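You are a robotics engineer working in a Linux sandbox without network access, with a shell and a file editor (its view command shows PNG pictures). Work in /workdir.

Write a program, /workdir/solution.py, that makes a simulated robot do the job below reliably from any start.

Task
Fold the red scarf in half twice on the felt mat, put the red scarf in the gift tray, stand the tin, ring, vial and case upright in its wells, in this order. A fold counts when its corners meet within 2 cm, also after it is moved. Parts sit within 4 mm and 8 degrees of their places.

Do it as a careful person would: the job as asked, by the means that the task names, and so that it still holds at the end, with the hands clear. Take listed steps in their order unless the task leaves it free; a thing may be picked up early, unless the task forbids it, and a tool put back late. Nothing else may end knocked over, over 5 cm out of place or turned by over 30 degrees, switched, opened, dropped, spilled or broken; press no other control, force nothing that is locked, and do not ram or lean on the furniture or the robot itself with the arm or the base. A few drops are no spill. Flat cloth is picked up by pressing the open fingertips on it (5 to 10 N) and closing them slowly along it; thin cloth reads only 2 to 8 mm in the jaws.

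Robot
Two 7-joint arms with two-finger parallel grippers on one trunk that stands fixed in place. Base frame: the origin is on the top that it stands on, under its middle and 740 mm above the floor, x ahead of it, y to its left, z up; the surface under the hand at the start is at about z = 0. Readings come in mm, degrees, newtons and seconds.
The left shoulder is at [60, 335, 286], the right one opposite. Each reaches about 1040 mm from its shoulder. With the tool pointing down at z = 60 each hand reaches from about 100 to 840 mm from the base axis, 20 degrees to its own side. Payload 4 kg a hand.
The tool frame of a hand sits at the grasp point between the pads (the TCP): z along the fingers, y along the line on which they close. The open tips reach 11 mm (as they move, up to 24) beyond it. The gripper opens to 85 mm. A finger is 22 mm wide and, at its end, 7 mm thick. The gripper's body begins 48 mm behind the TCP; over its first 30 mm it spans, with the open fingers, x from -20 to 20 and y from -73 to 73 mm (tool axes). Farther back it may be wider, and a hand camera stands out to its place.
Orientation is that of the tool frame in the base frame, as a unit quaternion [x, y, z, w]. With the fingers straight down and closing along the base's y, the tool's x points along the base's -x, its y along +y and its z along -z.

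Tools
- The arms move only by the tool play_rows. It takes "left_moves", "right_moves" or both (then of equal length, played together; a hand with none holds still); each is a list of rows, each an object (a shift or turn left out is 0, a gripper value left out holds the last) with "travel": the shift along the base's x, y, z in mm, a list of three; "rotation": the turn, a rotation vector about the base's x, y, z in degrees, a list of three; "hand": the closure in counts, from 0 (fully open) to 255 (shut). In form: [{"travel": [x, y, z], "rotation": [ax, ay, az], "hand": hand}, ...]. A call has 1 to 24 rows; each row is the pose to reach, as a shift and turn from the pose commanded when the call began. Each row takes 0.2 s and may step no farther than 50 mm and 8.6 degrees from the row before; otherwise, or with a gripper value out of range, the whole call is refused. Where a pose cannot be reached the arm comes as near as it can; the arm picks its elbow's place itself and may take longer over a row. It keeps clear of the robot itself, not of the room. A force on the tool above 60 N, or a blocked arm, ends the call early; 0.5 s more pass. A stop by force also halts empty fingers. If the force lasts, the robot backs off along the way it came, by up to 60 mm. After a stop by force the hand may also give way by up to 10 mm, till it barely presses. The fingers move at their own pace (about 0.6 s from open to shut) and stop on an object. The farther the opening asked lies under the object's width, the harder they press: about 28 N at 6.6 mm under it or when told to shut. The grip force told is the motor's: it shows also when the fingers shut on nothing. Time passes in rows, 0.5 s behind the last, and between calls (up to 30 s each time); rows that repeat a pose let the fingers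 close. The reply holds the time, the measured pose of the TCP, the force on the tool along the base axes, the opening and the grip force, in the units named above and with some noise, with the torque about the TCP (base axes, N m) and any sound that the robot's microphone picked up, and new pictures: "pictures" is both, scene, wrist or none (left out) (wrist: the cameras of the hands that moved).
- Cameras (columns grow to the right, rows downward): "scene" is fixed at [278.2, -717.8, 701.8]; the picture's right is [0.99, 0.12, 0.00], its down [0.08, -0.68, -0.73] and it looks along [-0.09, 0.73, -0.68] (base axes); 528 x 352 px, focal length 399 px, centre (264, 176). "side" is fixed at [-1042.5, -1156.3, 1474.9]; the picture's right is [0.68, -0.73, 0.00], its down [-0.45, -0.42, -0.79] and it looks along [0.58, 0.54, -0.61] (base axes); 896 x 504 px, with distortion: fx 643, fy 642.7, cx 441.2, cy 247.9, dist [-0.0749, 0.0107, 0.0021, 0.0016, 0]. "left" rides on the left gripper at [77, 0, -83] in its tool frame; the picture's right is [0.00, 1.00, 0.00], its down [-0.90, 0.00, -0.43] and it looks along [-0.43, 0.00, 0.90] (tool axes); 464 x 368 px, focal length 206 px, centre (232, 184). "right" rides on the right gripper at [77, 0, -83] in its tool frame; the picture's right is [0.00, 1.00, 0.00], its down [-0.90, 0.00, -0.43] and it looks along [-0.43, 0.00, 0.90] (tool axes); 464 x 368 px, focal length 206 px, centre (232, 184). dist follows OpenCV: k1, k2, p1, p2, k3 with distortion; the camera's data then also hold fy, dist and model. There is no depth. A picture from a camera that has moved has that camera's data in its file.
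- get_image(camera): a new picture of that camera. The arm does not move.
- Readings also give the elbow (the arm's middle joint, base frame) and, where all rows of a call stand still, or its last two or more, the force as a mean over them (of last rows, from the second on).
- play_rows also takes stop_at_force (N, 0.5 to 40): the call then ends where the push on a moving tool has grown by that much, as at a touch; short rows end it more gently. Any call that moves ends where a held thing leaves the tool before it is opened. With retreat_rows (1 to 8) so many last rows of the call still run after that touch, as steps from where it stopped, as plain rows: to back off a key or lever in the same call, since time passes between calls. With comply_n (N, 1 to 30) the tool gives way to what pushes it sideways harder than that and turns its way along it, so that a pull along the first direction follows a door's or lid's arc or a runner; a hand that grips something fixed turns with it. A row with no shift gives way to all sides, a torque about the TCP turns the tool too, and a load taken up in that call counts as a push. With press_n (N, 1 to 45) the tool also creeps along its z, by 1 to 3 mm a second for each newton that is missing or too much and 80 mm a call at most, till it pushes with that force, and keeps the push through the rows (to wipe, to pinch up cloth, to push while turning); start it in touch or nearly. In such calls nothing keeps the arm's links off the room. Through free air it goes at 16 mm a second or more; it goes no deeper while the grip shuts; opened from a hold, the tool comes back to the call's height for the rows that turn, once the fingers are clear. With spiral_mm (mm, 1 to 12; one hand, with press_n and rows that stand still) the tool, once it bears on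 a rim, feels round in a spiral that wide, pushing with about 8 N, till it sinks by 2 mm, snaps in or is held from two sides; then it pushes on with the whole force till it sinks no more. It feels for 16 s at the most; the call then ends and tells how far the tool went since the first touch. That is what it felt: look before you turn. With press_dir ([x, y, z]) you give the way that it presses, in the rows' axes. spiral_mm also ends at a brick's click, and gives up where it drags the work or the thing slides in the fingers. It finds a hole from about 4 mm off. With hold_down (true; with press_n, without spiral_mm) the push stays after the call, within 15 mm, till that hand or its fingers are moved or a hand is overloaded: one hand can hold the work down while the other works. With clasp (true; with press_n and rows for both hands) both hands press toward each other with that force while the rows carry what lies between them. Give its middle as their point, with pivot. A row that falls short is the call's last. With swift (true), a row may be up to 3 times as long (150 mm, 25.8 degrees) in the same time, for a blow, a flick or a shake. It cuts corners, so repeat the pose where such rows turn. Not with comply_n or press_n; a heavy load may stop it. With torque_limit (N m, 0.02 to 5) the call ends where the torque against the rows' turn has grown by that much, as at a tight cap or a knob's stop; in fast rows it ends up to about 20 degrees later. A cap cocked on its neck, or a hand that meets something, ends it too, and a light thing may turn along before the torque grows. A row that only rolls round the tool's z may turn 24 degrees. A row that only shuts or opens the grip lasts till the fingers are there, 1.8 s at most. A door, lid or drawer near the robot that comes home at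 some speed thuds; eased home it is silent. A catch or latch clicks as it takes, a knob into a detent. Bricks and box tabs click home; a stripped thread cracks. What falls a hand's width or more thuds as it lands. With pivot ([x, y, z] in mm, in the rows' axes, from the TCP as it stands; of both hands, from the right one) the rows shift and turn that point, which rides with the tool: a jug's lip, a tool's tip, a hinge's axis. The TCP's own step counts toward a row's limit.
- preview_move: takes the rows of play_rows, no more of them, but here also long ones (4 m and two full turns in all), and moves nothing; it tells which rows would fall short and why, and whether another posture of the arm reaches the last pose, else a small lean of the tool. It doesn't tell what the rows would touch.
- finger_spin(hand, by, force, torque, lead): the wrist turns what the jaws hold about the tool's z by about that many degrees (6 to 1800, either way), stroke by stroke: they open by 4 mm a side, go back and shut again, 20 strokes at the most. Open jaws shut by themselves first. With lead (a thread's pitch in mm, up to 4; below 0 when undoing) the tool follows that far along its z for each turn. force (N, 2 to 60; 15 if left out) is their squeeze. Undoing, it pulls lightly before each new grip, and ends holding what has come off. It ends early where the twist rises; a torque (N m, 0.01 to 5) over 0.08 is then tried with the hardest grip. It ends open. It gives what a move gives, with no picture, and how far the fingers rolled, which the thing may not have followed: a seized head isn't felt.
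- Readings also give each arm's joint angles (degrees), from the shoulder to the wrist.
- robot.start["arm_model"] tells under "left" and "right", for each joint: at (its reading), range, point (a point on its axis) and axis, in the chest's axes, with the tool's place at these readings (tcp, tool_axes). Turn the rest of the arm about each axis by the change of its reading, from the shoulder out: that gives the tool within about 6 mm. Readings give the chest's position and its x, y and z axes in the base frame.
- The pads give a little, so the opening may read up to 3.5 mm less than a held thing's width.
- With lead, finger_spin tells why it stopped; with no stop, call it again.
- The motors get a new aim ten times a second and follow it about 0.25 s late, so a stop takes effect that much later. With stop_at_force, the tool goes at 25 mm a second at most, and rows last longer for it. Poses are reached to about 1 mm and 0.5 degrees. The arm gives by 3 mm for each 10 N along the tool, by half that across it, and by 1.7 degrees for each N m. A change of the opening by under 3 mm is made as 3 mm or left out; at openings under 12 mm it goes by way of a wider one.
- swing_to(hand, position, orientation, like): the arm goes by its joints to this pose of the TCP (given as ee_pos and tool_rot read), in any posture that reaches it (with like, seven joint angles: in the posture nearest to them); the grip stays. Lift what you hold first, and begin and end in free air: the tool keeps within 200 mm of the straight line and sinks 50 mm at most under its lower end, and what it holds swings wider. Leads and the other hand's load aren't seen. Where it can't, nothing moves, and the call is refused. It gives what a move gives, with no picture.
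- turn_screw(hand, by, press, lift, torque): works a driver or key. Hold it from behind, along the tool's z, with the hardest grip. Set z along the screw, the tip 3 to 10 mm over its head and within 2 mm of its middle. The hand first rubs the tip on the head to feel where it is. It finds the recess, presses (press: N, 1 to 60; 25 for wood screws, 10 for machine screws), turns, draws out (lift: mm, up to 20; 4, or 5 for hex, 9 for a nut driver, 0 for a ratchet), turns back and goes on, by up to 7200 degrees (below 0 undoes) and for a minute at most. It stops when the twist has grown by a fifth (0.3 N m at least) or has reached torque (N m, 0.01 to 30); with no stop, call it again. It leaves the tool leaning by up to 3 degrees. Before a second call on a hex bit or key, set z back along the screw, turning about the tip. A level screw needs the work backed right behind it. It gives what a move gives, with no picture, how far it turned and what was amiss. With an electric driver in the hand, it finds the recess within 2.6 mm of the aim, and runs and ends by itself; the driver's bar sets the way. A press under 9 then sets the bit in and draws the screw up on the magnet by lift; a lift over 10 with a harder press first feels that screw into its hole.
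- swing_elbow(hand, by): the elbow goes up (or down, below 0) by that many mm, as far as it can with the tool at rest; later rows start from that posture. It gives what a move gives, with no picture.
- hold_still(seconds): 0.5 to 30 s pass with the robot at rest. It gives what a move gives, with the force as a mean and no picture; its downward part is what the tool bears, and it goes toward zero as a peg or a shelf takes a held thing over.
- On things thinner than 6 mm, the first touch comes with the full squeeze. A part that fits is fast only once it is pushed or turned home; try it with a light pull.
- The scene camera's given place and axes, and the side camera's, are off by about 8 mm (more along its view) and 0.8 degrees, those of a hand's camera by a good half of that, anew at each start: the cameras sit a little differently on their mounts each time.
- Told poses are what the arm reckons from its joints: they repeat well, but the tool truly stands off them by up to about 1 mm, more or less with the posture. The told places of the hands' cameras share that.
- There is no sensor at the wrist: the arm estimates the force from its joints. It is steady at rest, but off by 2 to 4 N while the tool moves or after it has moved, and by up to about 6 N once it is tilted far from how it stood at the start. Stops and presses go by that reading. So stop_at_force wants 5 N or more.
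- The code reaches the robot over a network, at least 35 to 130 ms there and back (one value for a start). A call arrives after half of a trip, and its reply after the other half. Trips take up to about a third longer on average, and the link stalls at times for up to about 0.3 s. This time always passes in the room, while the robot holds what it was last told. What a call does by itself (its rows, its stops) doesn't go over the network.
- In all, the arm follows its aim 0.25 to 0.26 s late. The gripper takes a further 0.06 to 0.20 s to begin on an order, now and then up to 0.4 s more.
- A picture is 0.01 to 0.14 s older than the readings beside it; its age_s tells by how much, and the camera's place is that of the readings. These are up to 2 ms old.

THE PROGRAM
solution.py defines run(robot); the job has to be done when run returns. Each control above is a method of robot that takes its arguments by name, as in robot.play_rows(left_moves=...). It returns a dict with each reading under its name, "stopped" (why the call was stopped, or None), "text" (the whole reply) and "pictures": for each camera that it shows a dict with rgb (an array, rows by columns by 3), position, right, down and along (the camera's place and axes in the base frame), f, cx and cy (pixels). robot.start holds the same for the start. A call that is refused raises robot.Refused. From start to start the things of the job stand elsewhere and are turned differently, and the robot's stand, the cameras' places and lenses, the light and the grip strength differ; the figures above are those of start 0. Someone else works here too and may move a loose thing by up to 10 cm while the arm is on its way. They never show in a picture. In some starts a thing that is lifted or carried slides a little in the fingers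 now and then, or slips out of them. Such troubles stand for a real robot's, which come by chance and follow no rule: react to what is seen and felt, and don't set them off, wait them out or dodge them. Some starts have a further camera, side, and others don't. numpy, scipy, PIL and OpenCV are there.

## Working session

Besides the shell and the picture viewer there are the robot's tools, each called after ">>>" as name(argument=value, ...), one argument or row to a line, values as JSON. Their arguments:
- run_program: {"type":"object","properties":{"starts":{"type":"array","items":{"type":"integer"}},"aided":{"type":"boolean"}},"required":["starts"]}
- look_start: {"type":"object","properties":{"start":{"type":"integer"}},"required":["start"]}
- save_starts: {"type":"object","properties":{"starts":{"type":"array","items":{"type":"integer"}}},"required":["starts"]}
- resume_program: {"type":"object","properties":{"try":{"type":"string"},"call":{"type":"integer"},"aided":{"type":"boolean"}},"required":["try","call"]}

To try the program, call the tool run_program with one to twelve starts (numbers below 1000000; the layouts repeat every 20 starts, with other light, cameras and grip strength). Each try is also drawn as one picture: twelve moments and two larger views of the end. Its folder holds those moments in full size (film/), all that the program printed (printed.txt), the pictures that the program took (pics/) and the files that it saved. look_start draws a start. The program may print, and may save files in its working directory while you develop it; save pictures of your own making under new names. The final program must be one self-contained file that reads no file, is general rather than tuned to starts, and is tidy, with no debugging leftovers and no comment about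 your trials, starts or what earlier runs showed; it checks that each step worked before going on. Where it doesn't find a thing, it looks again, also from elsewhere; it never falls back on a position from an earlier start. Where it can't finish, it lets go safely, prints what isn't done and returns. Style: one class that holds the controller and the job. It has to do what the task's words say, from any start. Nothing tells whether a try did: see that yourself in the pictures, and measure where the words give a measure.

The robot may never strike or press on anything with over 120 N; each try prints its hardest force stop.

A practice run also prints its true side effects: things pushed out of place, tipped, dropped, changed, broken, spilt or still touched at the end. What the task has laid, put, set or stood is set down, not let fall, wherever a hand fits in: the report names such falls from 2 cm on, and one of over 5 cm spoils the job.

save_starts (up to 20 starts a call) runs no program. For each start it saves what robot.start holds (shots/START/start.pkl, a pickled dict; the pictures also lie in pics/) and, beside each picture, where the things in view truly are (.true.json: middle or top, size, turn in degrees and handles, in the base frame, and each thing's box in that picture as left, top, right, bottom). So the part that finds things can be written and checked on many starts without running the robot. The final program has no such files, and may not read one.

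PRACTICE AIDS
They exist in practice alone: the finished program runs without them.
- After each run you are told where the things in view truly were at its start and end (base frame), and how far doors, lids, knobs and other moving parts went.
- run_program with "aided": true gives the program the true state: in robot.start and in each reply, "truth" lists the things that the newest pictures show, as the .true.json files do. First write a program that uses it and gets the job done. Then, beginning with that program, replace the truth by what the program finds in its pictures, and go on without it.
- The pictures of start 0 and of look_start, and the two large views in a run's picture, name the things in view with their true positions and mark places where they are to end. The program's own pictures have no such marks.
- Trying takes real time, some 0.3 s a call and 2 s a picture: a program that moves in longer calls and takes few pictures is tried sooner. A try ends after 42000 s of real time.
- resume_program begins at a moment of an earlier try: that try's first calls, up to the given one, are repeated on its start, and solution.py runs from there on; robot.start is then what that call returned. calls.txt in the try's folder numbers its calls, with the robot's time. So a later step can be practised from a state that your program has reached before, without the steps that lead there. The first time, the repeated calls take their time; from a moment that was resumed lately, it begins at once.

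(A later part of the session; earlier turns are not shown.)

```bash
cd /workdir; ls; cat dev/base.py; cat dev/dbg.py; cat dev/ex.py
```

```text
dev
lg.py
pics
runs
sheet.py
shots
solution.py
start0
tbl.py
"""Motion layer (dev copy)."""
import numpy as np
from scipy.spatial.transform import Rotation as Rot

SIDES = ("left", "right")
DOWN = Rot.from_quat([0, 1, 0, 0])
UP = np.array([0.0, 0.0, 1.0])


class Base:
    def __init__(self, robot):
        self.robot = robot
        self.now = robot.start
        self.model = {s: {k: np.array(v, float) for k, v in robot.start["arm_model"][s].items()} for s in SIDES}
        self.chest = np.array(robot.start["chest position"], float)
        self.chest_axes = np.array(robot.start["chest axes"], float).T

    def call(self, name, **args):
        reply = getattr(self.robot, name)(**args)
        if "left_ee_pos" in reply:
            self.now = reply
        return reply

    def pos(self, side):
        return np.array(self.now[side + "_ee_pos"], float)

    def ori(self, side):
        return Rot.from_quat(self.now[side + "_tool_rot"])

    def joints(self, side):
        return np.array(self.now[side + "_joint angles"], float)

    def width(self, side):
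        return float(self.now[side + "_width"])

    @staticmethod
    def tool(yaw, tilt=0.0, roll=0.0):
        return (Rot.from_euler("z", yaw, degrees=True) * DOWN * Rot.from_euler("y", -tilt, degrees=True)
                * Rot.from_euler("x", roll, degrees=True))

    @staticmethod
    def counts(width):
        return int(round(np.clip(255 * (1 - width / 85.0), 0, 255)))

    @staticmethod
    def tip(width):
        return 24.0 - 13.0 * (width / 85.0) ** 2

    def chain(self, side, q):
        m = self.model[side]
        turn, shift = self.chest_axes, self.chest
        points, axes = np.empty((7, 3)), np.empty((7, 3))
        steps = Rot.from_rotvec(m["axis"] * np.radians(q - m["at"])[:, None]).as_matrix()
        for i in range(7):
            points[i] = turn @ m["point"][i] + shift
            axes[i] = turn @ m["axis"][i]
            turn = turn @ steps[i]
            shift = points[i] - turn @ m["point"][i]
        return turn @ m["tcp"] + shift, turn @ m["tool_axes"].T, points, axes

    def solve(self, side, pos, rot, seed, margin=4.0):
        lo, hi = self.model[side]["range"].T + np.array([[margin], [-margin]])
        q, goal = np.clip(seed, lo, hi), rot.as_matrix()
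        for step in range(60):
            tcp, axes_now, points, axes = self.chain(side, q)
            err = np.r_[(pos - tcp) / 300.0, Rot.from_matrix(goal @ axes_now.T).as_rotvec()]
            if np.abs(err).max() < 2e-3 and step > 5:
                return q
            jac = np.vstack([np.cross(axes, tcp - points).T / 300.0, axes.T])
            inv = jac.T @ np.linalg.inv(jac @ jac.T + 2e-3 * np.eye(6))
            wish = np.zeros(7)
            wish[2] = -0.3 * np.radians(q[2]) * (step < 25)
            dq = inv @ err + wish - inv @ (jac @ wish)
            q = np.clip(q + np.degrees(dq * min(1.0, 0.4 / max(np.abs(dq).max(), 1e-9))), lo, hi)
        return None

    def posture(self, side, pos, rot):
        """Elbow-up joint angles for a tool pose, or None."""
        m = self.model[side]
        wrist = pos - 309.0 * rot.apply(UP)
        reach = wrist - (self.chest + m["point"][1])
        q = np.array([np.degrees(np.arctan2(reach[1], reach[0])) * np.sign(m["axis"][0][2]), 25, 0, 100, 0, 55, 0.0])
        _, now, _, axes = self.chain(side, q)
        twist = Rot.from_matrix(rot.as_matrix() @ now.T).as_quat()
        q[6] = (np.degrees(2 * np.arctan2(twist[:3] @ axes[6], twist[3])) + 180) % 360 - 180
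        return self.solve(side, pos, rot, q)

    def swing(self, side, pos, rot):
        pos = np.array(pos, float)
        like = self.posture(side, pos, rot)
        extra = {} if like is None else {"like": like.tolist()}
        return self.call("swing_to", hand=side, position=pos.tolist(), orientation=rot.as_quat().tolist(), **extra)

    def move(self, goals, grip=None, step=45.0, turn=8.0, pictures="none", **options):
        """goals: side -> pose or list of poses; a pose is a position or (position, rotation)."""
        paths = {s: [g if isinstance(g, tuple) else (g, None) for g in (v if isinstance(v, list) else [v])]
                 for s, v in goals.items()}
        last = {s: (self.pos(s), self.ori(s)) for s in paths}
        rows = []
        for k in range(len(next(iter(paths.values())))):
            legs = {s: (np.array(p[k][0], float), last[s][1] if p[k][1] is None else p[k][1]) for s, p in paths.items()}
            spin = {s: (legs[s][1] * last[s][1].inv()).as_rotvec() for s in paths}
            n = max(1, *(int(np.ceil(max(np.linalg.norm(legs[s][0] - last[s][0]) / step,
                                         np.degrees(np.linalg.norm(spin[s])) / turn))) for s in paths))
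            for f in np.arange(1, n + 1) / n:
                rows.append({s: (last[s][0] + f * (legs[s][0] - last[s][0]), Rot.from_rotvec(f * spin[s]) * last[s][1])
                             for s in paths})
            last = legs
        for first in range(0, len(rows), 24):
            args = {}
            for s in paths:
                here, facing = self.pos(s), self.ori(s)
                args[s + "_moves"] = [{"travel": (r[s][0] - here).tolist(),
                                       "rotation": np.degrees((r[s][1] * facing.inv()).as_rotvec()).tolist()}
                                      for r in rows[first:first + 24]]
                if grip is not None:
                    for row in args[s + "_moves"]:
                        row["hand"] = self.counts(grip)
            reply = self.call("play_rows", pictures=pictures if first + 24 >= len(rows) else "none", **args, **options)
            if reply["stopped"] or "out of reach" in reply["text"]:
                return False
        return True

    def rows(self, rows, **options):
        return self.call("play_rows", **{s + "_moves": r for s, r in rows.items()}, **options)
import os,time,pickle,numpy as np
from PIL import Image
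_f=open('log.txt','w')
def log(*a):
    _f.write(' '.join(str(x) for x in a)+'\n'); _f.flush()
START=int(os.getcwd().split('start')[-1].split('_')[0])
def ri(v): return str(np.round(np.array(v,float)).astype(int).tolist()).replace(' ','')
class Dbg:
    n=0; tag=''; truth=None
    def note(s,o):
        if s.truth is None: s.truth={}
        for x in o.get('truth',[]) or []:
            s.truth[x['name']+('_top' if 'top' in x else '')]=x
    def call(s,name,**k):
        t=time.time(); s.n+=1
        try: o=super().call(name,**k)
        except s.robot.Refused as e:
            log(f'[{s.n} {s.tag} {name}] REFUSED',e); raise
        line=f"[{s.n} {s.tag} {name.replace('play_rows','')}] r{time.time()-t:.0f} t={o.get('clock')}"
        if 'left_ee_pos' in o:
            for h in ('left','right'):
                if h+'_moves' in k or k.get('hand')==h: line+=f" {h[0]}{ri(o[h+'_ee_pos'])} F{ri(o[h+'_contact_force'])} w{o[h+'_width']} g{o[h+'_grip_force']:.0f} q{ri(o[h+'_joint angles'])}"
        s.note(o)
        for x in o.get('truth',[]) or []:
            if x['name']=='red scarf': line+=f" S{ri(x['own_corners'])} top{x['top_z']:.0f} op{x['lies_open']}"
        extra=[l for l in o['text'].split('\n') if not l.startswith(('clock','left_','right_','chest','left joints allow','right joints allow','left mean','right mean'))]
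        log(line,*extra)
        return o
    def save(s,name,cams=None):
        for cam,p in s.now['pictures'].items():
            if cams and cam not in cams: continue
            Image.fromarray(np.asarray(p['rgb'],np.uint8)).save(f'{name}_{cam}.png')
            pickle.dump({**p,'ee':s.now.get(cam+'_ee_pos'),'rot':s.now.get(cam+'_tool_rot'),'truth':s.truth},open(f'{name}_{cam}.pkl','wb'))
from base import *
from dbg import *
class X(Dbg,Base):
    def sc(s):
        t=s.truth['red scarf']; return np.array(t['own_corners']),t['top_z'],t['lies_open']
    def pair(s,c,z,ang,half,yaw,roll=0,tilt=0):
        d=np.array([np.cos(np.radians(ang)),np.sin(np.radians(ang))])*half
        return {'left':(np.r_[c+d,z],s.tool(yaw,-tilt,roll)),'right':(np.r_[c-d,z],s.tool(yaw,tilt,roll))}
    def seq(s,L,**k): return s.move({h:[p[h] for p in L] for h in SIDES},**k)
    def touch(s,at,w,F,z=3):
        s.tag='down'; s.move({h:[(np.r_[p[:2],s.tip(w)+z+25],r),(np.r_[p[:2],s.tip(w)+z+3],r)] for h,(p,r) in at.items()},grip=w)
        s.tag='press'; s.rows({h:[{}]*4 for h in at},press_n=F,press_dir=[0,0,-1])
    def close(s,hands,prof,F):
        s.tag='close'; s.rows({h:[{'hand':s.counts(w),'rotation':[0,0,a]} for w,a in prof] for h in hands},press_n=F,press_dir=[0,0,-1])
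    def shut(s,hands,**k):
        s.tag='shut'; s.rows({h:[{'hand':255}] for h in hands},**k)
def ramp(w0,w1,a0=0,a1=0,st=4.5,n=None):
    n=n or max(1,int(round(abs(w0-w1)/st))); return [(w0+(w1-w0)*(i+1)/n,a0+(a1-a0)*(i+1)/n) for i in range(n)]
def closeall(s,hands,st,F,end=8):
    for i in range(4):
        w=max(s.width(h) for h in hands)
        if w<end+4: break
        s.close(hands,ramp(w,end,st=st),F)
X.closeall=closeall
```

```bash
cd /workdir; cat solution.py; cat dev/viz.py; cat lg.py; cat sheet.py; ls runs | tail -30; ls runs/007_start1
```

```text
import sys; sys.path.insert(0,'/workdir/dev')
from ex import *
import itertools
S=[19+20*i for i in range(1,13)]
def run(robot):
    b=X(robot); b.note(robot.start); i=S.index(START)
    D=list(itertools.product((8,25),(4.5,25),(0,25),(55,78),(12,24,36))); np.random.default_rng(1).shuffle(D)
    c=np.array(b.truth['red scarf']['centre'][:2])
    for h,(p,r) in b.pair(c,150,90,165,90).items(): b.swing(h,p,r)
    for k,(h,i0,i1,yaw,ts) in enumerate([('left',0,3,90,-1),('right',1,2,90,1),('left',3,2,180,1),('right',0,1,180,-1)]):
        F,st,tilt,w,ins=D[i*4+k]; C,top0,op0=b.sc(); e=(C[i0,:2]+C[i1,:2])/2; u=C[:,:2].mean(0)-e; u/=np.linalg.norm(u)
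        p=e+u*ins; r=b.tool(yaw,ts*tilt)
        b.move({h:(np.r_[p,120],r)})
        b.touch({h:(p,r)},w,F); t0=b.sc()[1]; b.closeall([h],st,F); t1=b.sc()[1]; b.shut([h],pictures='wrist'); b.save(f'a{k}'); W=b.width(h); C1,t2,op=b.sc()
        log('T',k,START,'F',F,'st',st,'tilt',tilt,'w',w,'ins',ins,'| pre',top0,'tops',t0,t1,t2,'gather',round(np.linalg.norm(C[i0]-C[i1])-np.linalg.norm(C1[i0]-C1[i1])),'W',W)
        b.rows({h:[{'hand':b.counts(30)}]}); b.move({h:[(b.pos(h)+[0,0,90],None),(np.r_[c+[0,200 if h=='left' else -200],150],b.tool(135))]})
import numpy as np, cv2, pickle, json
from PIL import Image
def load(f):
    if f.endswith('.pkl'): return pickle.load(open(f,'rb'))
    p=json.load(open(f.replace('.png','.json'))); p['rgb']=np.array(Image.open(f).convert('RGB')); return p
def proj(p,P):
    d=np.asarray(P,float)-np.array(p['position']); z=d@np.array(p['along'])
    return np.stack([p['cx']+p['f']*(d@np.array(p['right']))/z,p['cy']+p['f']*(d@np.array(p['down']))/z],-1)
def ortho(p,x0,x1,y0,y1,z=3,s=2):
    # rows: x increasing downward, columns: y increasing to the right
    X,Y=np.meshgrid(np.arange(x0,x1,1/s),np.arange(y0,y1,1/s),indexing='ij')
    uv=proj(p,np.stack([X,Y,np.full_like(X,z)],-1)).astype(np.float32)
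    return cv2.remap(np.asarray(p['rgb'],np.uint8),uv[...,0]-.5,uv[...,1]-.5,cv2.INTER_CUBIC)
import sys,re,glob
run=sys.argv[1]; pat=sys.argv[2] if len(sys.argv)>2 else '.'; only=sys.argv[3:] 
for f in sorted(glob.glob(f'runs/{run}_start*/log.txt'),key=lambda f:int(f.split('start')[1].split('/')[0])):
    st=f.split('start')[1].split('/')[0]
    if only and st not in only: continue
    print('==',st)
    for l in open(f):
        if re.search(pat,l): print(re.sub(r' r\d+ t=[\d.]+','',re.sub(r' q\[[^\]]*\]','',l.rstrip()))[:330])
import sys
from PIL import Image, ImageDraw
# usage: sheet.py out cols scale files...
out,cols,sc=sys.argv[1],int(sys.argv[2]),float(sys.argv[3]); fs=sys.argv[4:]
ims=[Image.open(f).convert('RGB') for f in fs]
ims=[i.resize((int(i.width*sc),int(i.height*sc)),Image.LANCZOS) for i in ims]
w=max(i.width for i in ims);h=max(i.height for i in ims)
W=Image.new('RGB',(w*cols,h*((len(ims)+cols-1)//cols)))
for k,(i,f) in enumerate(zip(ims,fs)):
    ImageDraw.Draw(i).text((3,3),f.split('/')[-1],fill=(255,255,0))
    W.paste(i,(w*(k%cols),h*(k//cols)))
W.save(out)
008_start182
008_start2
008_start22
008_start42
008_start62
008_start82
009_start114
009_start134
009_start154
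009_start174
009_start194
009_start214
009_start234
009_start254
009_start274
009_start54
009_start74
009_start94
010_start119
010_start139
010_start159
010_start179
010_start199
010_start219
010_start239
010_start259
010_start39
010_start59
010_start79
010_start99
a_left.pkl
a_left.png
a_right.pkl
a_right.png
b_scene.pkl
b_scene.png
c_scene.pkl
c_scene.png
calls.txt
d_scene.pkl
d_scene.png
e_left.pkl
e_left.png
e_right.pkl
e_right.png
e_scene.pkl
e_scene.png
f_left.pkl
f_left.png
f_right.pkl
f_right.png
f_scene.pkl
f_scene.png
film
film.png
g_left.pkl
g_left.png
g_right.pkl
g_right.png
g_scene.pkl
g_scene.png
h_left.pkl
h_left.png
h_right.pkl
h_right.png
i_left.pkl
i_left.png
i_right.pkl
i_right.png
i_scene.pkl
i_scene.png
j_scene.pkl
j_scene.png
k_left.pkl
k_left.png
k_right.pkl
k_right.png
k_scene.pkl
k_scene.png
l_left.pkl
l_left.png
l_right.pkl
l_right.png
l_scene.pkl
l_scene.png
log.txt
pics
printed.txt
solution.py
```

View /workdir/runs/007_start1/film.png

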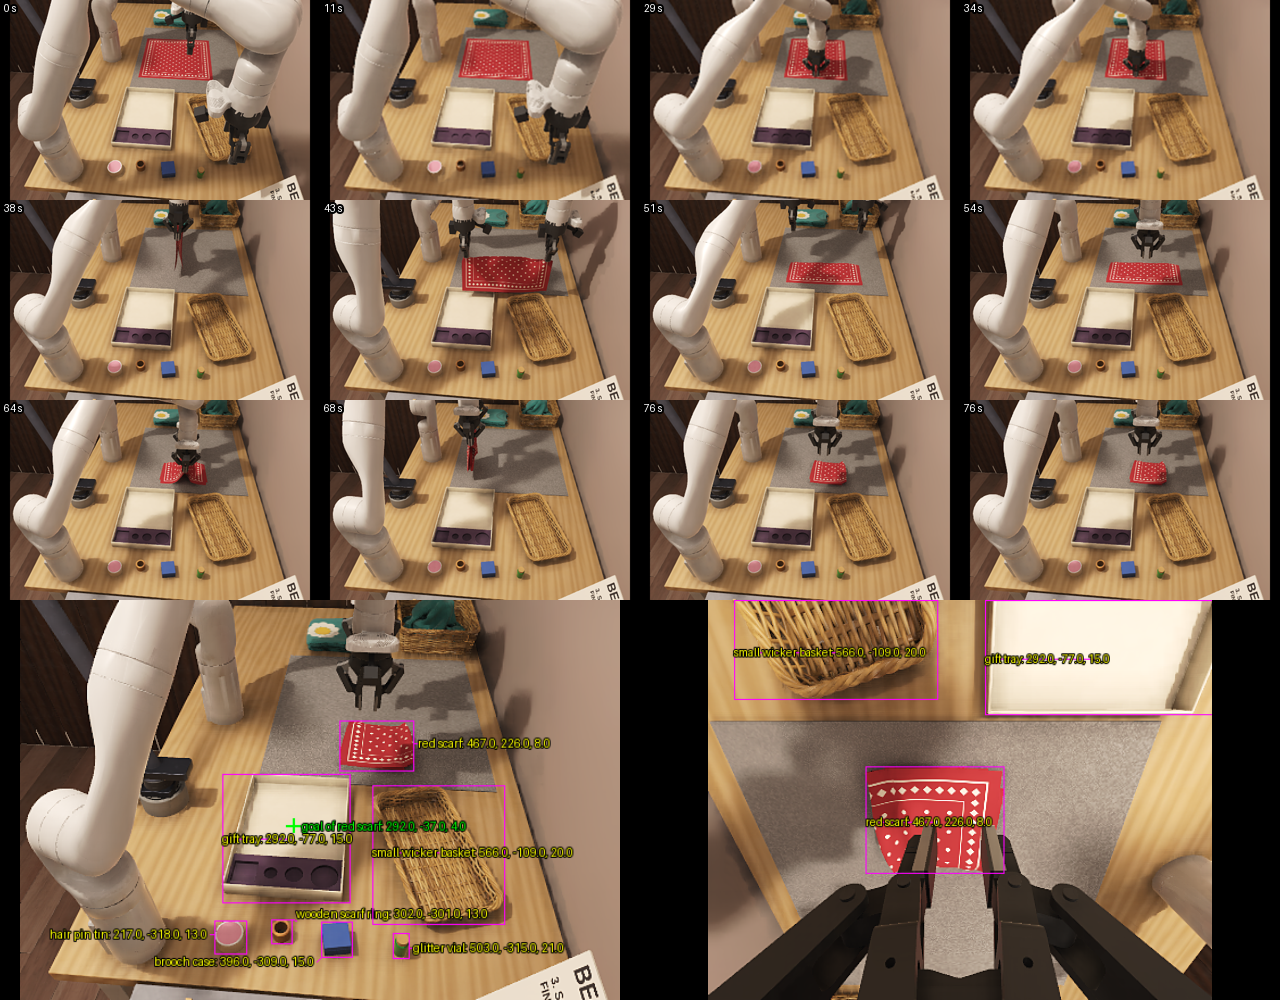

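```bash
cd /workdir; cat runs/007_start1/solution.py; python3 lg.py 007 . 1; cat shots/0/pics/*side*.true.json | head -c 4000
```

```text
import sys; sys.path.insert(0,'/workdir/dev')
from base import *
from dbg import *
S=[4,11,13,14,24,31,33,34,0,1,9,12]
PAR=[(45,12,7,60),(60,12,7,60),(75,12,7,80),(45,30,7,80),(60,30,7,80),(75,30,7,60),(60,12,12,80),(60,20,4,70),(60,20,7,70),(60,20,7,70),(60,20,7,70),(60,20,7,70)]
class X(Dbg,Base):
    def pinch(s,at,w,force):
        s.tag='over'; s.move({h:(np.r_[p[:2],60],r) for h,(p,r) in at.items()},grip=w)
        s.tag='down'; s.move({h:(np.r_[p[:2],s.tip(w)+10],r) for h,(p,r) in at.items()})
        s.tag='press'; s.rows({h:[{}]*3 for h in at},press_n=force)
        n=int((w-8)/4.5)
        s.tag='close'; s.rows({h:[{'hand':s.counts(w+(8-w)*(i+1)/n)} for i in range(n)] for h in at},press_n=force)
        s.tag='shut'; s.rows({h:[{'hand':255}] for h in at},pictures='wrist')
    def pair(s,c,z,ang,half,yaw):
        d=np.array([np.cos(np.radians(ang)),np.sin(np.radians(ang))])*half
        return {'left':(np.r_[c+d,z],s.tool(yaw)),'right':(np.r_[c-d,z],s.tool(yaw))}
    def seq(s,L,**k): return s.move({h:[p[h] for p in L] for h in SIDES},**k)
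def run(robot):
    b=X(robot); b.note(robot.start); w,ins,F,w2=PAR[S.index(START)]; log('PAR',w,ins,F,w2)
    c=np.array(b.truth['red scarf']['centre'][:2]); half=180-ins
    b.tag='swing'
    for h,(p,r) in b.pair(c,220,90,half,270).items(): b.swing(h,p,r)
    b.pinch(b.pair(c,0,90,half,270),w,F); b.save('a')
    yo=max(c[1]-270+30,-90); end=np.array([440,yo+180]); half-=4
    b.tag='lift'; b.seq([b.pair(c,100,90,half,270)],step=25,pictures='scene'); b.save('b')
    b.seq([b.pair(c,225,90,half,270)],step=25,pictures='scene'); b.save('c')
    st=end-[0,230]
    b.tag='turn'; b.seq([b.pair(c+(st-c)*f,225,90-90*f,half,270-90*f) for f in np.arange(1,7)/6],step=30,turn=5,pictures='scene'); b.save('d')
    b.tag='lay'; b.seq([b.pair(end-[0,40],45,0,half,180),b.pair(end,34,0,half,180)],step=20,pictures='both'); b.save('e')
    b.tag='open'; b.rows({h:[{'hand':b.counts(20)}] for h in SIDES})
    b.tag='sweep'; b.seq([b.pair(end+[0,30],36,0,half,180),b.pair(end+[0,30],200,0,half,180)],step=25,pictures='both'); b.save('f')
    C=np.array(b.truth['red scarf']['own_corners'])[:,:2]; xm=C[:,0].mean(); yo=C[:,1].mean()
    ym=(yo+end[1])/2; c=np.array([xm,ym]); half=78
    b.tag='swing2'; b.seq([b.pair(c+(np.array([xm,end[1]])-c)*(1-f),200,90*f,170-50*f,180-90*f) for f in (.33,.66,1)],pictures='both'); b.save('g')
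    b.pinch(b.pair(c,0,90,half,90),w2,F); b.save('h')
    b.tag='lift2'; b.seq([b.pair(c,100,90,half,90)],step=25,pictures='both'); b.save('i')
    end=np.array([520,ym])
    b.seq([b.pair(c,225,90,half,90),b.pair(end-[230,0],225,90,half,90)],step=25,pictures='scene'); b.save('j')
    b.tag='lay2'; b.seq([b.pair(end-[40,0],48,90,half,90),b.pair(end,38,90,half,90)],step=20,pictures='both'); b.save('k')
    b.tag='open'; b.rows({h:[{'hand':b.counts(25)}] for h in SIDES})
    b.tag='sweep'; b.seq([b.pair(end+[30,0],42,90,half,90),b.pair(end+[0,0],200,90,half,90),b.pair(end-[90,0],200,90,half+20,90)],step=25,pictures='both'); b.save('l')
== 1
PAR 60 20 7 70
[1 swing swing_to] l[400,513,220] F[-3,0,0] w85.2 g0 S[[220,533,3],[220,173,3],[580,173,3],[580,533,3]] top3 op1.0
[2 swing swing_to] r[400,193,220] F[-1,0,-1] w85.2 g0 S[[220,533,3],[220,173,3],[580,173,3],[580,533,3]] top3 op1.0
[3 over ] l[400,514,60] F[-5,0,0] w60.5 g0 r[400,194,61] F[-2,-1,0] w60.0 g0 S[[220,533,3],[220,173,3],[580,173,3],[580,533,3]] top3 op1.0
[4 down ] l[400,513,28] F[-1,1,2] w60.5 g0 r[400,192,27] F[-2,-1,0] w60.0 g0 S[[220,533,3],[220,173,3],[580,173,3],[580,533,3]] top3 op1.0
[5 press ] l[400,513,24] F[-2,0,1] w60.5 g0 r[400,192,22] F[-3,-2,5] w60.7 g1 S[[220,533,3],[220,173,3],[580,173,3],[580,533,3]] top3 op1.0
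[6 close ] l[401,513,28] F[-4,1,7] w7.9 g1 r[400,194,28] F[-2,1,7] w7.9 g1 S[[244,534,3],[247,174,3],[553,174,3],[555,534,3]] top16 op0.88
[7 shut ] l[401,513,28] F[-3,0,7] w1.7 g11 r[400,194,27] F[-2,1,6] w1.7 g11 S[[248,534,3],[250,174,3],[550,174,3],[552,534,3]] top18 op0.87
[8 lift ] l[399,508,98] F[-2,0,1] w1.7 g12 r[399,195,96] F[-1,-1,0] w1.7 g11 S[[276,531,3],[279,171,3],[524,175,3],[519,535,3]] top81 op0.69
[9 lift ] l[400,510,225] F[-2,1,0] w1.7 g12 r[400,197,225] F[0,0,-1] w1.7 g12 S[[390,532,46],[394,173,50],[437,176,52],[430,535,53]] top209 op0.14
[10 turn ] l[596,63,225] F[-4,1,2] w1.7 g12 r[284,62,225] F[0,0,0] w1.7 g11 S[[622,62,46],[268,94,50],[262,34,48],[620,60,51]] top209 op0.11
[11 lay ] l[596,294,34] F[-3,1,1] w1.7 g12 r[284,293,33] F[-2,-1,1] w1.7 g11 S[[620,171,3],[261,175,3],[261,141,3],[621,145,3]] top17 op0.46
[12 open ] l[597,293,34] F[-3,1,1] w19.9 g0 r[284,293,33] F[-2,-1,1] w19.7 g0 S[[620,170,3],[261,174,3],[261,140,3],[621,145,3]] top13 op0.47
[13 sweep ] l[595,323,200] F[-3,-2,0] w19.7 g0 r[284,322,200] F[-1,0,0] w19.7 g0 S[[620,170,3],[261,174,3],[261,140,3],[621,145,3]] top13 op0.47
[14 swing2 ] l[441,345,200] F[-4,-1,2] w19.7 g0 r[442,106,200] F[-1,0,-1] w19.7 g0 S[[620,170,3],[261,174,3],[261,140,3],[621,145,3]] top13 op0.47
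[15 over ] l[441,302,59] F[-3,2,-1] w70.3 g0 r[440,147,59] F[0,1,-2] w70.1 g0 S[[620,170,3],[261,174,3],[261,140,3],[621,145,3]] top13 op0.47
[16 down ] l[440,303,25] F[-2,2,-1] w70.3 g0 r[442,147,27] F[1,-1,0] w70.1 g0 S[[620,170,3],[261,174,3],[261,140,3],[621,145,3]] top13 op0.47
[17 press ] l[441,304,20] F[-4,3,8] w71.3 g2 r[441,147,19] F[-3,-3,5] w70.3 g1 S[[620,170,3],[261,174,3],[261,140,3],[622,144,3]] top12 op0.47
[18 close ] l[441,303,28] F[-4,1,7] w6.7 g0 r[440,149,28] F[-3,1,7] w4.3 g2 S[[589,172,3],[292,179,3],[295,142,3],[580,140,3]] top33 op0.38
[19 shut ] l[441,303,28] F[-3,0,6] w1.9 g17 r[440,149,28] F[-3,2,7] w1.9 g22 S[[587,173,3],[291,180,3],[297,141,3],[578,140,3]] top33 op0.38
[20 lift2 ] l[440,303,99] F[-5,0,0] w1.9 g17 r[441,144,96] F[0,1,-2] w1.9 g22 S[[552,175,3],[326,177,3],[330,138,3],[544,140,3]] top101 op0.29
[21 lift2 ] l[291,304,224] F[-4,0,0] w1.9 g18 r[290,148,225] F[0,-1,0] w1.9 g22 S[[282,169,55],[277,180,51],[274,141,60],[288,142,69]] top230 op0.06
[22 lay2 ] l[519,303,37] F[-5,-1,3] w1.9 g18 r[520,147,38] F[-2,1,1] w1.9 g22 S[[382,176,5],[371,181,3],[376,140,8],[394,140,8]] top43 op0.2
[23 open ] l[519,303,38] F[-5,-1,3] w25.2 g0 r[520,147,38] F[-2,1,1] w25.2 g0 S[[382,175,4],[371,181,3],[375,141,5],[394,139,6]] top40 op0.21
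[24 sweep ] l[430,323,200] F[-3,1,1] w25.2 g0 r[430,127,201] F[-1,0,0] w24.7 g0 S[[382,175,4],[373,183,3],[376,143,8],[394,140,8]] top29 op0.22
{"time_s": 0.0, "things": [{"name": "red scarf", "centre": [400.0, 353.0, 3.0], "corners": [[220.0, 533.0, 3.0], [220.0, 173.0, 3.0], [580.0, 173.0, 3.0], [580.0, 533.0, 3.0]], "top_z": 3.0, "own_corners": [[220.0, 533.0, 3.0], [220.0, 173.0, 3.0], [580.0, 173.0, 3.0], [580.0, 533.0, 3.0]], "lies_open": 1.0, "box": [362, 180, 479, 254]}, {"name": "felt mat", "top": [460.0, 373.0, 3.0], "size": [580.0, 540.0], "yaw": 90.0}, {"name": "gift tray", "top": [292.0, -37.0, 4.0], "size": [214.0, 212.0], "yaw": 90.0}, {"name": "hair pin tin", "centre": [81.0, -224.0, 13.0], "size": [50.0, 50.0, 25.0], "yaw": -163.0, "tilt": 0, "foot_top_z": [0.0, 25.0], "box": [464, 317, 480, 333]}, {"name": "wooden scarf ring", "centre": [187.0, -309.0, 13.0], "size": [32.0, 32.0, 26.0], "yaw": 4.0, "tilt": 0, "foot_top_z": [0.0, 26.0], "box": [510, 314, 518, 326]}, {"name": "glitter vial", "centre": [101.0, -143.0, 21.0], "size": [23.0, 23.0, 42.0], "yaw": -26.0, "tilt": 0, "foot_top_z": [0.0, 42.0], "box": [454, 301, 461, 315]}, {"name": "brooch case", "centre": [392.0, -306.0, 15.0], "size": [44.0, 44.0, 29.0], "yaw": -133.0, "tilt": 0, "foot_top_z": [0.0, 29.0], "box": [542, 281, 559, 296]}, {"name": "small wicker basket", "centre": [504.0, -78.0, 20.0], "size": [320.0, 170.0, 40.0], "yaw": -91.0, "tilt": 0, "foot_top_z": [0.0, 40.0], "box": [475, 216, 563, 272]}, {"name": "gift tray", "centre": [292.0, -77.0, 15.0], "size": [300.0, 218.0, 30.0], "yaw": -90.0, "tilt": 0, "foot_top_z": [0.0, 30.0], "box": [428, 238, 533, 304]}, {"name": "bare hair stick", "centre": [232.0, -446.0, 22.0], "size": [13.0, 13.0, 179.0], "yaw": -90.0, "tilt": 90, "foot_top_z":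 [15.0, 29.0], "box": [540, 316, 573, 347]}]}
```

```bash
cd /workdir; cat runs/009_start54/solution.py; python3 lg.py 009 'PAR|shut|lift|sweep' | cut -c1-220
```

```text
import sys; sys.path.insert(0,'/workdir/dev')
from ex import *
S=[14+20*i for i in range(2,14)]
PAR=[('tw',60,-15,0),('tw',60,-25,-12),('tw',48,-25,-12),('tw',75,-20,0),('pre',60,45,0),('pre',60,45,-12),('pre',48,30,-12),('pre',75,30,0),('bias',60,12,0),('bias',48,22,-12),('bias',60,12,-12),('tw',60,15,0)]
def run(robot):
    b=X(robot); b.note(robot.start); kind,w,a,off=PAR[S.index(START)]; F=8
    c=np.array(b.truth['red scarf']['centre'][:2])+[off,0]; half=162
    for h,(p,r) in b.pair(c,150,90,half,90).items(): b.swing(h,p,r)
    if kind=='tw':
        b.touch(b.pair(c,0,90,half,90),w,F); b.close(SIDES,ramp(w,w-7,0,a,n=5),F); t1=b.sc()[1]
        b.close(SIDES,ramp(w-7,w-20,0,-a*.4,n=4)+ramp(w-20,8,-a*.4,-a),F)
    elif kind=='pre':
        b.touch(b.pair(c,0,90,half-15,90+a),w,F); b.close(SIDES,ramp(w,w-16),F); t1=b.sc()[1]
        b.move({h:b.pos(h)+[0,0,25] for h in SIDES})
        b.touch(b.pair(c,0,90,half,90),w-10,F); b.close(SIDES,ramp(w-10,8),F)
    else:
        b.touch(b.pair(c,0,90,half,90+a),w,F); b.close(SIDES,ramp(w,w-16),F); t1=b.sc()[1]; b.close(SIDES,ramp(w-16,8),F)
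    b.shut(SIDES,pictures='wrist'); b.save('a')
    log('T',START,kind,w,a,off,'t1',t1,'top',b.sc()[1],'W',b.width('left'),b.width('right'))
    if min(b.width(h) for h in SIDES)<.3: return
    half-=3; y=c[1]; P=lambda x,z,roll=0:b.pair(np.array([x,y]),z,90,half,90,roll)
    def rep(t):
        C,top,op=b.sc(); x=b.pos('left')[0]
        log('T  ',t,'hand',ri(b.pos('left')[[0,2]]),'front-rear L',ri(C[3]-C[0]),'R',ri(C[2]-C[1]),'rear behind',ri(x-C[:2,0]),'z',ri(C[:,2]),'top',top)
    b.tag='lift'; b.seq([P(400,225)],step=25); rep('hang')
    for k,(name,path) in enumerate([('45',[(290,185),(440,36)]),('shallow',[(250,175),(320,160),(520,36)]),('roll',[(290,175),(440,36)])]):
        roll=35 if name=='roll' else 0
        b.tag='back'; b.seq([P(b.pos('left')[0]-80,225),P(250,225,roll)],step=35,pictures='scene' if k!=1 else 'none'); b.save(f'h{k}'); rep('hang')
        b.tag='lay'; b.seq([P(x,z,roll) for x,z in path],step=20); rep(name); x=path[-1][0]
        for d in (30,70):
            b.seq([P(x+d,36,roll)],step=15,pictures='wrist' if d==70 else 'none'); rep(' drag%d'%d)
        b.save(f'l{k}')
== 54
[7 shut ] l[400,213,28] F[-2,0,6] w1.5 g36 r[401,-108,28] F[-1,1,7] w1.5 g36 S[[263,235,3],[258,-124,3],[542,-129,3],[548,232,3]] top16 op0.82
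[8 lift ] l[400,212,222] F[0,0,-1] w1.5 g36 r[400,-107,222] F[0,1,-1] w1.5 g36 S[[368,235,61],[370,-120,54],[407,-128,54],[408,231,51]] top210 op0.1
== 74
[7 shut ] l[388,215,28] F[0,0,6] w1.5 g29 r[390,-108,28] F[1,3,6] w0.0 g16 S[[272,223,3],[269,-114,3],[528,-112,3],[504,239,3]] top16 op0.67
== 94
[7 shut ] l[388,215,28] F[-3,1,7] w0.0 g6 r[389,-108,28] F[-1,1,8] w0.0 g4 S[[262,234,3],[264,-126,3],[531,-123,3],[528,228,3]] top3 op0.75
== 114
[7 shut ] l[400,214,28] F[-2,-1,6] w1.5 g21 r[401,-108,28] F[0,1,5] w0.0 g7 S[[272,229,3],[274,-122,3],[514,-121,3],[528,220,3]] top19 op0.67
== 134
[10 shut ] l[401,215,28] F[1,1,9] w1.6 g33 r[401,-108,28] F[-2,1,6] w1.6 g34 S[[261,245,3],[258,-116,3],[542,-129,3],[545,231,3]] top25 op0.83
[11 lift ] l[399,212,221] F[2,3,-1] w1.6 g34 r[399,-107,222] F[0,-1,0] w1.6 g34 S[[387,245,58],[394,-114,49],[410,-129,56],[389,228,53]] top214 op0.09
== 154
[10 shut ] l[388,215,28] F[0,1,8] w1.6 g38 r[388,-108,28] F[1,-2,7] w0.0 g28 S[[258,243,3],[255,-118,3],[538,-129,3],[536,231,3]] top33 op0.81
== 174
[10 shut ] l[388,215,28] F[-1,-1,8] w0.0 g12 r[390,-108,28] F[0,0,8] w0.0 g5 S[[251,234,3],[251,-125,3],[554,-132,3],[547,229,3]] top3 op0.87
== 194
[10 shut ] l[401,214,28] F[-2,-1,8] w1.6 g18 r[400,-109,29] F[-2,1,8] w1.9 g12 S[[266,237,3],[260,-122,3],[540,-132,3],[540,227,3]] top30 op0.79
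[11 lift ] l[398,213,221] F[0,0,-2] w1.6 g18 r[400,-106,222] F[0,0,-2] w1.9 g11 S[[389,237,62],[389,-120,56],[436,-131,61],[406,226,57]] top222 op0.12
== 214
[7 shut ] l[401,214,28] F[1,0,10] w0.0 g7 r[401,-108,28] F[0,-1,9] w0.0 g7 S[[255,240,3],[255,-120,3],[548,-134,3],[548,227,3]] top3 op0.83
== 234
[7 shut ] l[388,214,28] F[1,0,7] w0.0 g15 r[389,-109,28] F[-1,0,7] w1.5 g19 S[[248,242,3],[246,-117,3],[551,-138,3],[557,222,3]] top14 op0.88
== 254
[7 shut ] l[388,214,28] F[-2,0,7] w1.6 g39 r[389,-109,28] F[1,0,8] w0.0 g26 S[[249,238,3],[253,-122,3],[546,-135,3],[548,225,3]] top16 op0.84
== 274
[7 shut ] l[402,213,28] F[0,0,4] w0.0 g1 r[400,-107,28] F[-3,0,4] w0.0 g28 S[[270,238,3],[262,-122,3],[537,-127,3],[546,231,3]] top3 op0.79
```

```bash
cd /workdir; python3 lg.py 009 '^T' 54 134 194| cut -c1-200; ls runs/009_start134 runs/009_start194 | head -60
```

```text
== 54
T 54 tw 60 -15 0 t1 3.0 top 16.0 W 1.5 1.5
T   hang hand [400,222] front-rear L [40,-4,-10] R [37,-8,0] rear behind [32,30] z [61,54,54,51] top 210.0
T   hang hand [250,224] front-rear L [33,-4,-12] R [0,-6,3] rear behind [38,35] z [65,57,60,53] top 212.0
T   45 hand [440,36] front-rear L [-3,-5,-1] R [3,-5,-1] rear behind [139,145] z [4,4,3,3] top 24.0
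T    drag30 hand [470,36] front-rear L [-3,-5,-1] R [4,-6,-1] rear behind [139,146] z [4,4,3,3] top 24.0
T    drag70 hand [510,36] front-rear L [-3,-5,-1] R [3,-6,-1] rear behind [139,145] z [4,4,3,3] top 24.0
T   hang hand [251,225] front-rear L [16,-4,-10] R [0,-5,3] rear behind [49,40] z [69,59,62,59] top 213.0
T   shallow hand [520,36] front-rear L [-2,-5,-1] R [3,-5,-1] rear behind [139,145] z [4,4,3,3] top 24.0
T    drag30 hand [550,36] front-rear L [-2,-5,-1] R [3,-5,-1] rear behind [140,144] z [4,4,3,3] top 24.0
T    drag70 hand [590,36] front-rear L [-2,-5,-1] R [3,-5,-1] rear behind [140,146] z [4,4,3,3] top 24.0
T   hang hand [269,226] front-rear L [20,-6,-12] R [0,-6,4] rear behind [30,46] z [73,64,68,61] top 216.0
T   roll hand [270,226] front-rear L [21,-4,-10] R [-1,-7,5] rear behind [26,14] z [72,46,51,62] top 216.0
T    drag30 hand [272,223] front-rear L [22,-3,-9] R [-1,-6,4] rear behind [22,4] z [69,37,41,60] top 214.0
T    drag70 hand [278,221] front-rear L [50,-1,-11] R [-1,-6,4] rear behind [28,0] z [68,28,32,57] top 211.0
== 134
T 134 pre 60 45 0 t1 21.0 top 25.0 W 1.6 1.6
T   hang hand [399,221] front-rear L [2,-17,-5] R [16,-15,7] rear behind [12,5] z [58,49,56,53] top 214.0
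T   hang hand [250,224] front-rear L [1,-16,-5] R [22,-14,5] rear behind [28,23] z [63,55,60,58] top 217.0
T   45 hand [440,36] front-rear L [-2,-16,0] R [12,-16,0] rear behind [138,146] z [3,3,3,3] top 27.0
T    drag30 hand [471,36] front-rear L [-1,-16,0] R [12,-16,1] rear behind [139,147] z [3,3,4,3] top 27.0
T    drag70 hand [510,36] front-rear L [-1,-16,0] R [12,-16,1] rear behind [138,146] z [3,3,4,3] top 27.0
T   hang hand [250,225] front-rear L [4,-16,-6] R [-3,-16,10] rear behind [39,41] z [68,58,68,62] top 218.0
T   shallow hand [519,35] front-rear L [-3,-16,0] R [11,-16,0] rear behind [136,145] z [3,3,3,3] top 27.0
T    drag30 hand [550,37] front-rear L [-2,-17,0] R [11,-16,0] rear behind [136,147] z [3,3,3,3] top 28.0
T    drag70 hand [591,36] front-rear L [-2,-16,0] R [11,-16,0] rear behind [137,147] z [3,3,3,3] top 27.0
T   hang hand [269,225] front-rear L [5,-16,1] R [-3,-15,14] rear behind [10,32] z [67,60,74,68] top 219.0
T   roll hand [269,224] front-rear L [6,-16,0] R [-3,-15,13] rear behind [12,15] z [68,45,58,68] top 217.0
T    drag30 hand [275,222] front-rear L [6,-16,0] R [-3,-16,13] rear behind [16,11] z [67,36,49,67] top 214.0
T    drag70 hand [281,218] front-rear L [8,-16,-1] R [-3,-17,13] rear behind [17,3] z [65,27,40,64] top 210.0
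== 194
T 194 pre 75 30 0 t1 26.0 top 30.0 W 1.6 1.9
T   hang hand [398,221] front-rear L [17,-11,-5] R [47,-11,5] rear behind [9,9] z [62,56,61,57] top 222.0
T   hang hand [250,224] front-rear L [-2,-10,-5] R [45,-12,0] rear behind [-11,23] z [66,61,61,61] top 226.0
T   45 hand [440,36] front-rear L [4,-10,-1] R [29,-12,-12] rear behind [122,131] z [4,15,3,3] top 37.0
T    drag30 hand [470,37] front-rear L [-3,-10,0] R [24,-10,-19] rear behind [134,130] z [3,22,3,3] top 38.0
T    drag70 hand [510,36] front-rear L [-5,-10,0] R [-12,-12,-17] rear behind [132,128] z [3,20,3,3] top 37.0
T   hang hand [250,224] front-rear L [4,-10,-4] R [28,-10,-12] rear behind [2,30] z [70,74,62,66] top 226.0
T   shallow hand [520,36] front-rear L [-4,-11,0] R [-11,-13,-17] rear behind [133,129] z [3,20,3,3] top 38.0
T    drag30 hand [550,36] front-rear L [-4,-10,0] R [-11,-13,-17] rear behind [133,129] z [3,20,3,3] top 37.0
T    drag70 hand [590,36] front-rear L [-4,-10,0] R [-12,-13,-17] rear behind [132,129] z [3,20,3,3] top 37.0
T   hang hand [270,225] front-rear L [5,-11,1] R [32,-13,-11] rear behind [-22,36] z [75,77,66,76] top 227.0
T   roll hand [271,226] front-rear L [3,-11,2] R [30,-12,-6] rear behind [-28,11] z [76,60,54,78] top 227.0
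T    drag30 hand [273,225] front-rear L [2,-10,1] R [26,-12,-5] rear behind [-27,-3] z [76,51,46,77] top 226.0
T    drag70 hand [279,220] front-rear L [2,-11,2] R [25,-12,-6] rear behind [-28,-1] z [72,44,38,74] top 222.0
runs/009_start134:
a_left.pkl
a_left.png
a_right.pkl
a_right.png
calls.txt
film
film.png
h0_scene.pkl
h0_scene.png
h2_scene.pkl
h2_scene.png
l0_left.pkl
l0_left.png
l0_right.pkl
l0_right.png
l1_left.pkl
l1_left.png
l1_right.pkl
l1_right.png
l2_left.pkl
l2_left.png
l2_right.pkl
l2_right.png
log.txt
pics
printed.txt
solution.py

runs/009_start194:
a_left.pkl
a_left.png
a_right.pkl
a_right.png
calls.txt
film
film.png
h0_scene.pkl
h0_scene.png
h2_scene.pkl
h2_scene.png
l0_left.pkl
l0_left.png
l0_right.pkl
l0_right.png
l1_left.pkl
l1_left.png
l1_right.pkl
l1_right.png
l2_left.pkl
l2_left.png
l2_right.pkl
l2_right.png
log.txt
pics
printed.txt
solution.py
```

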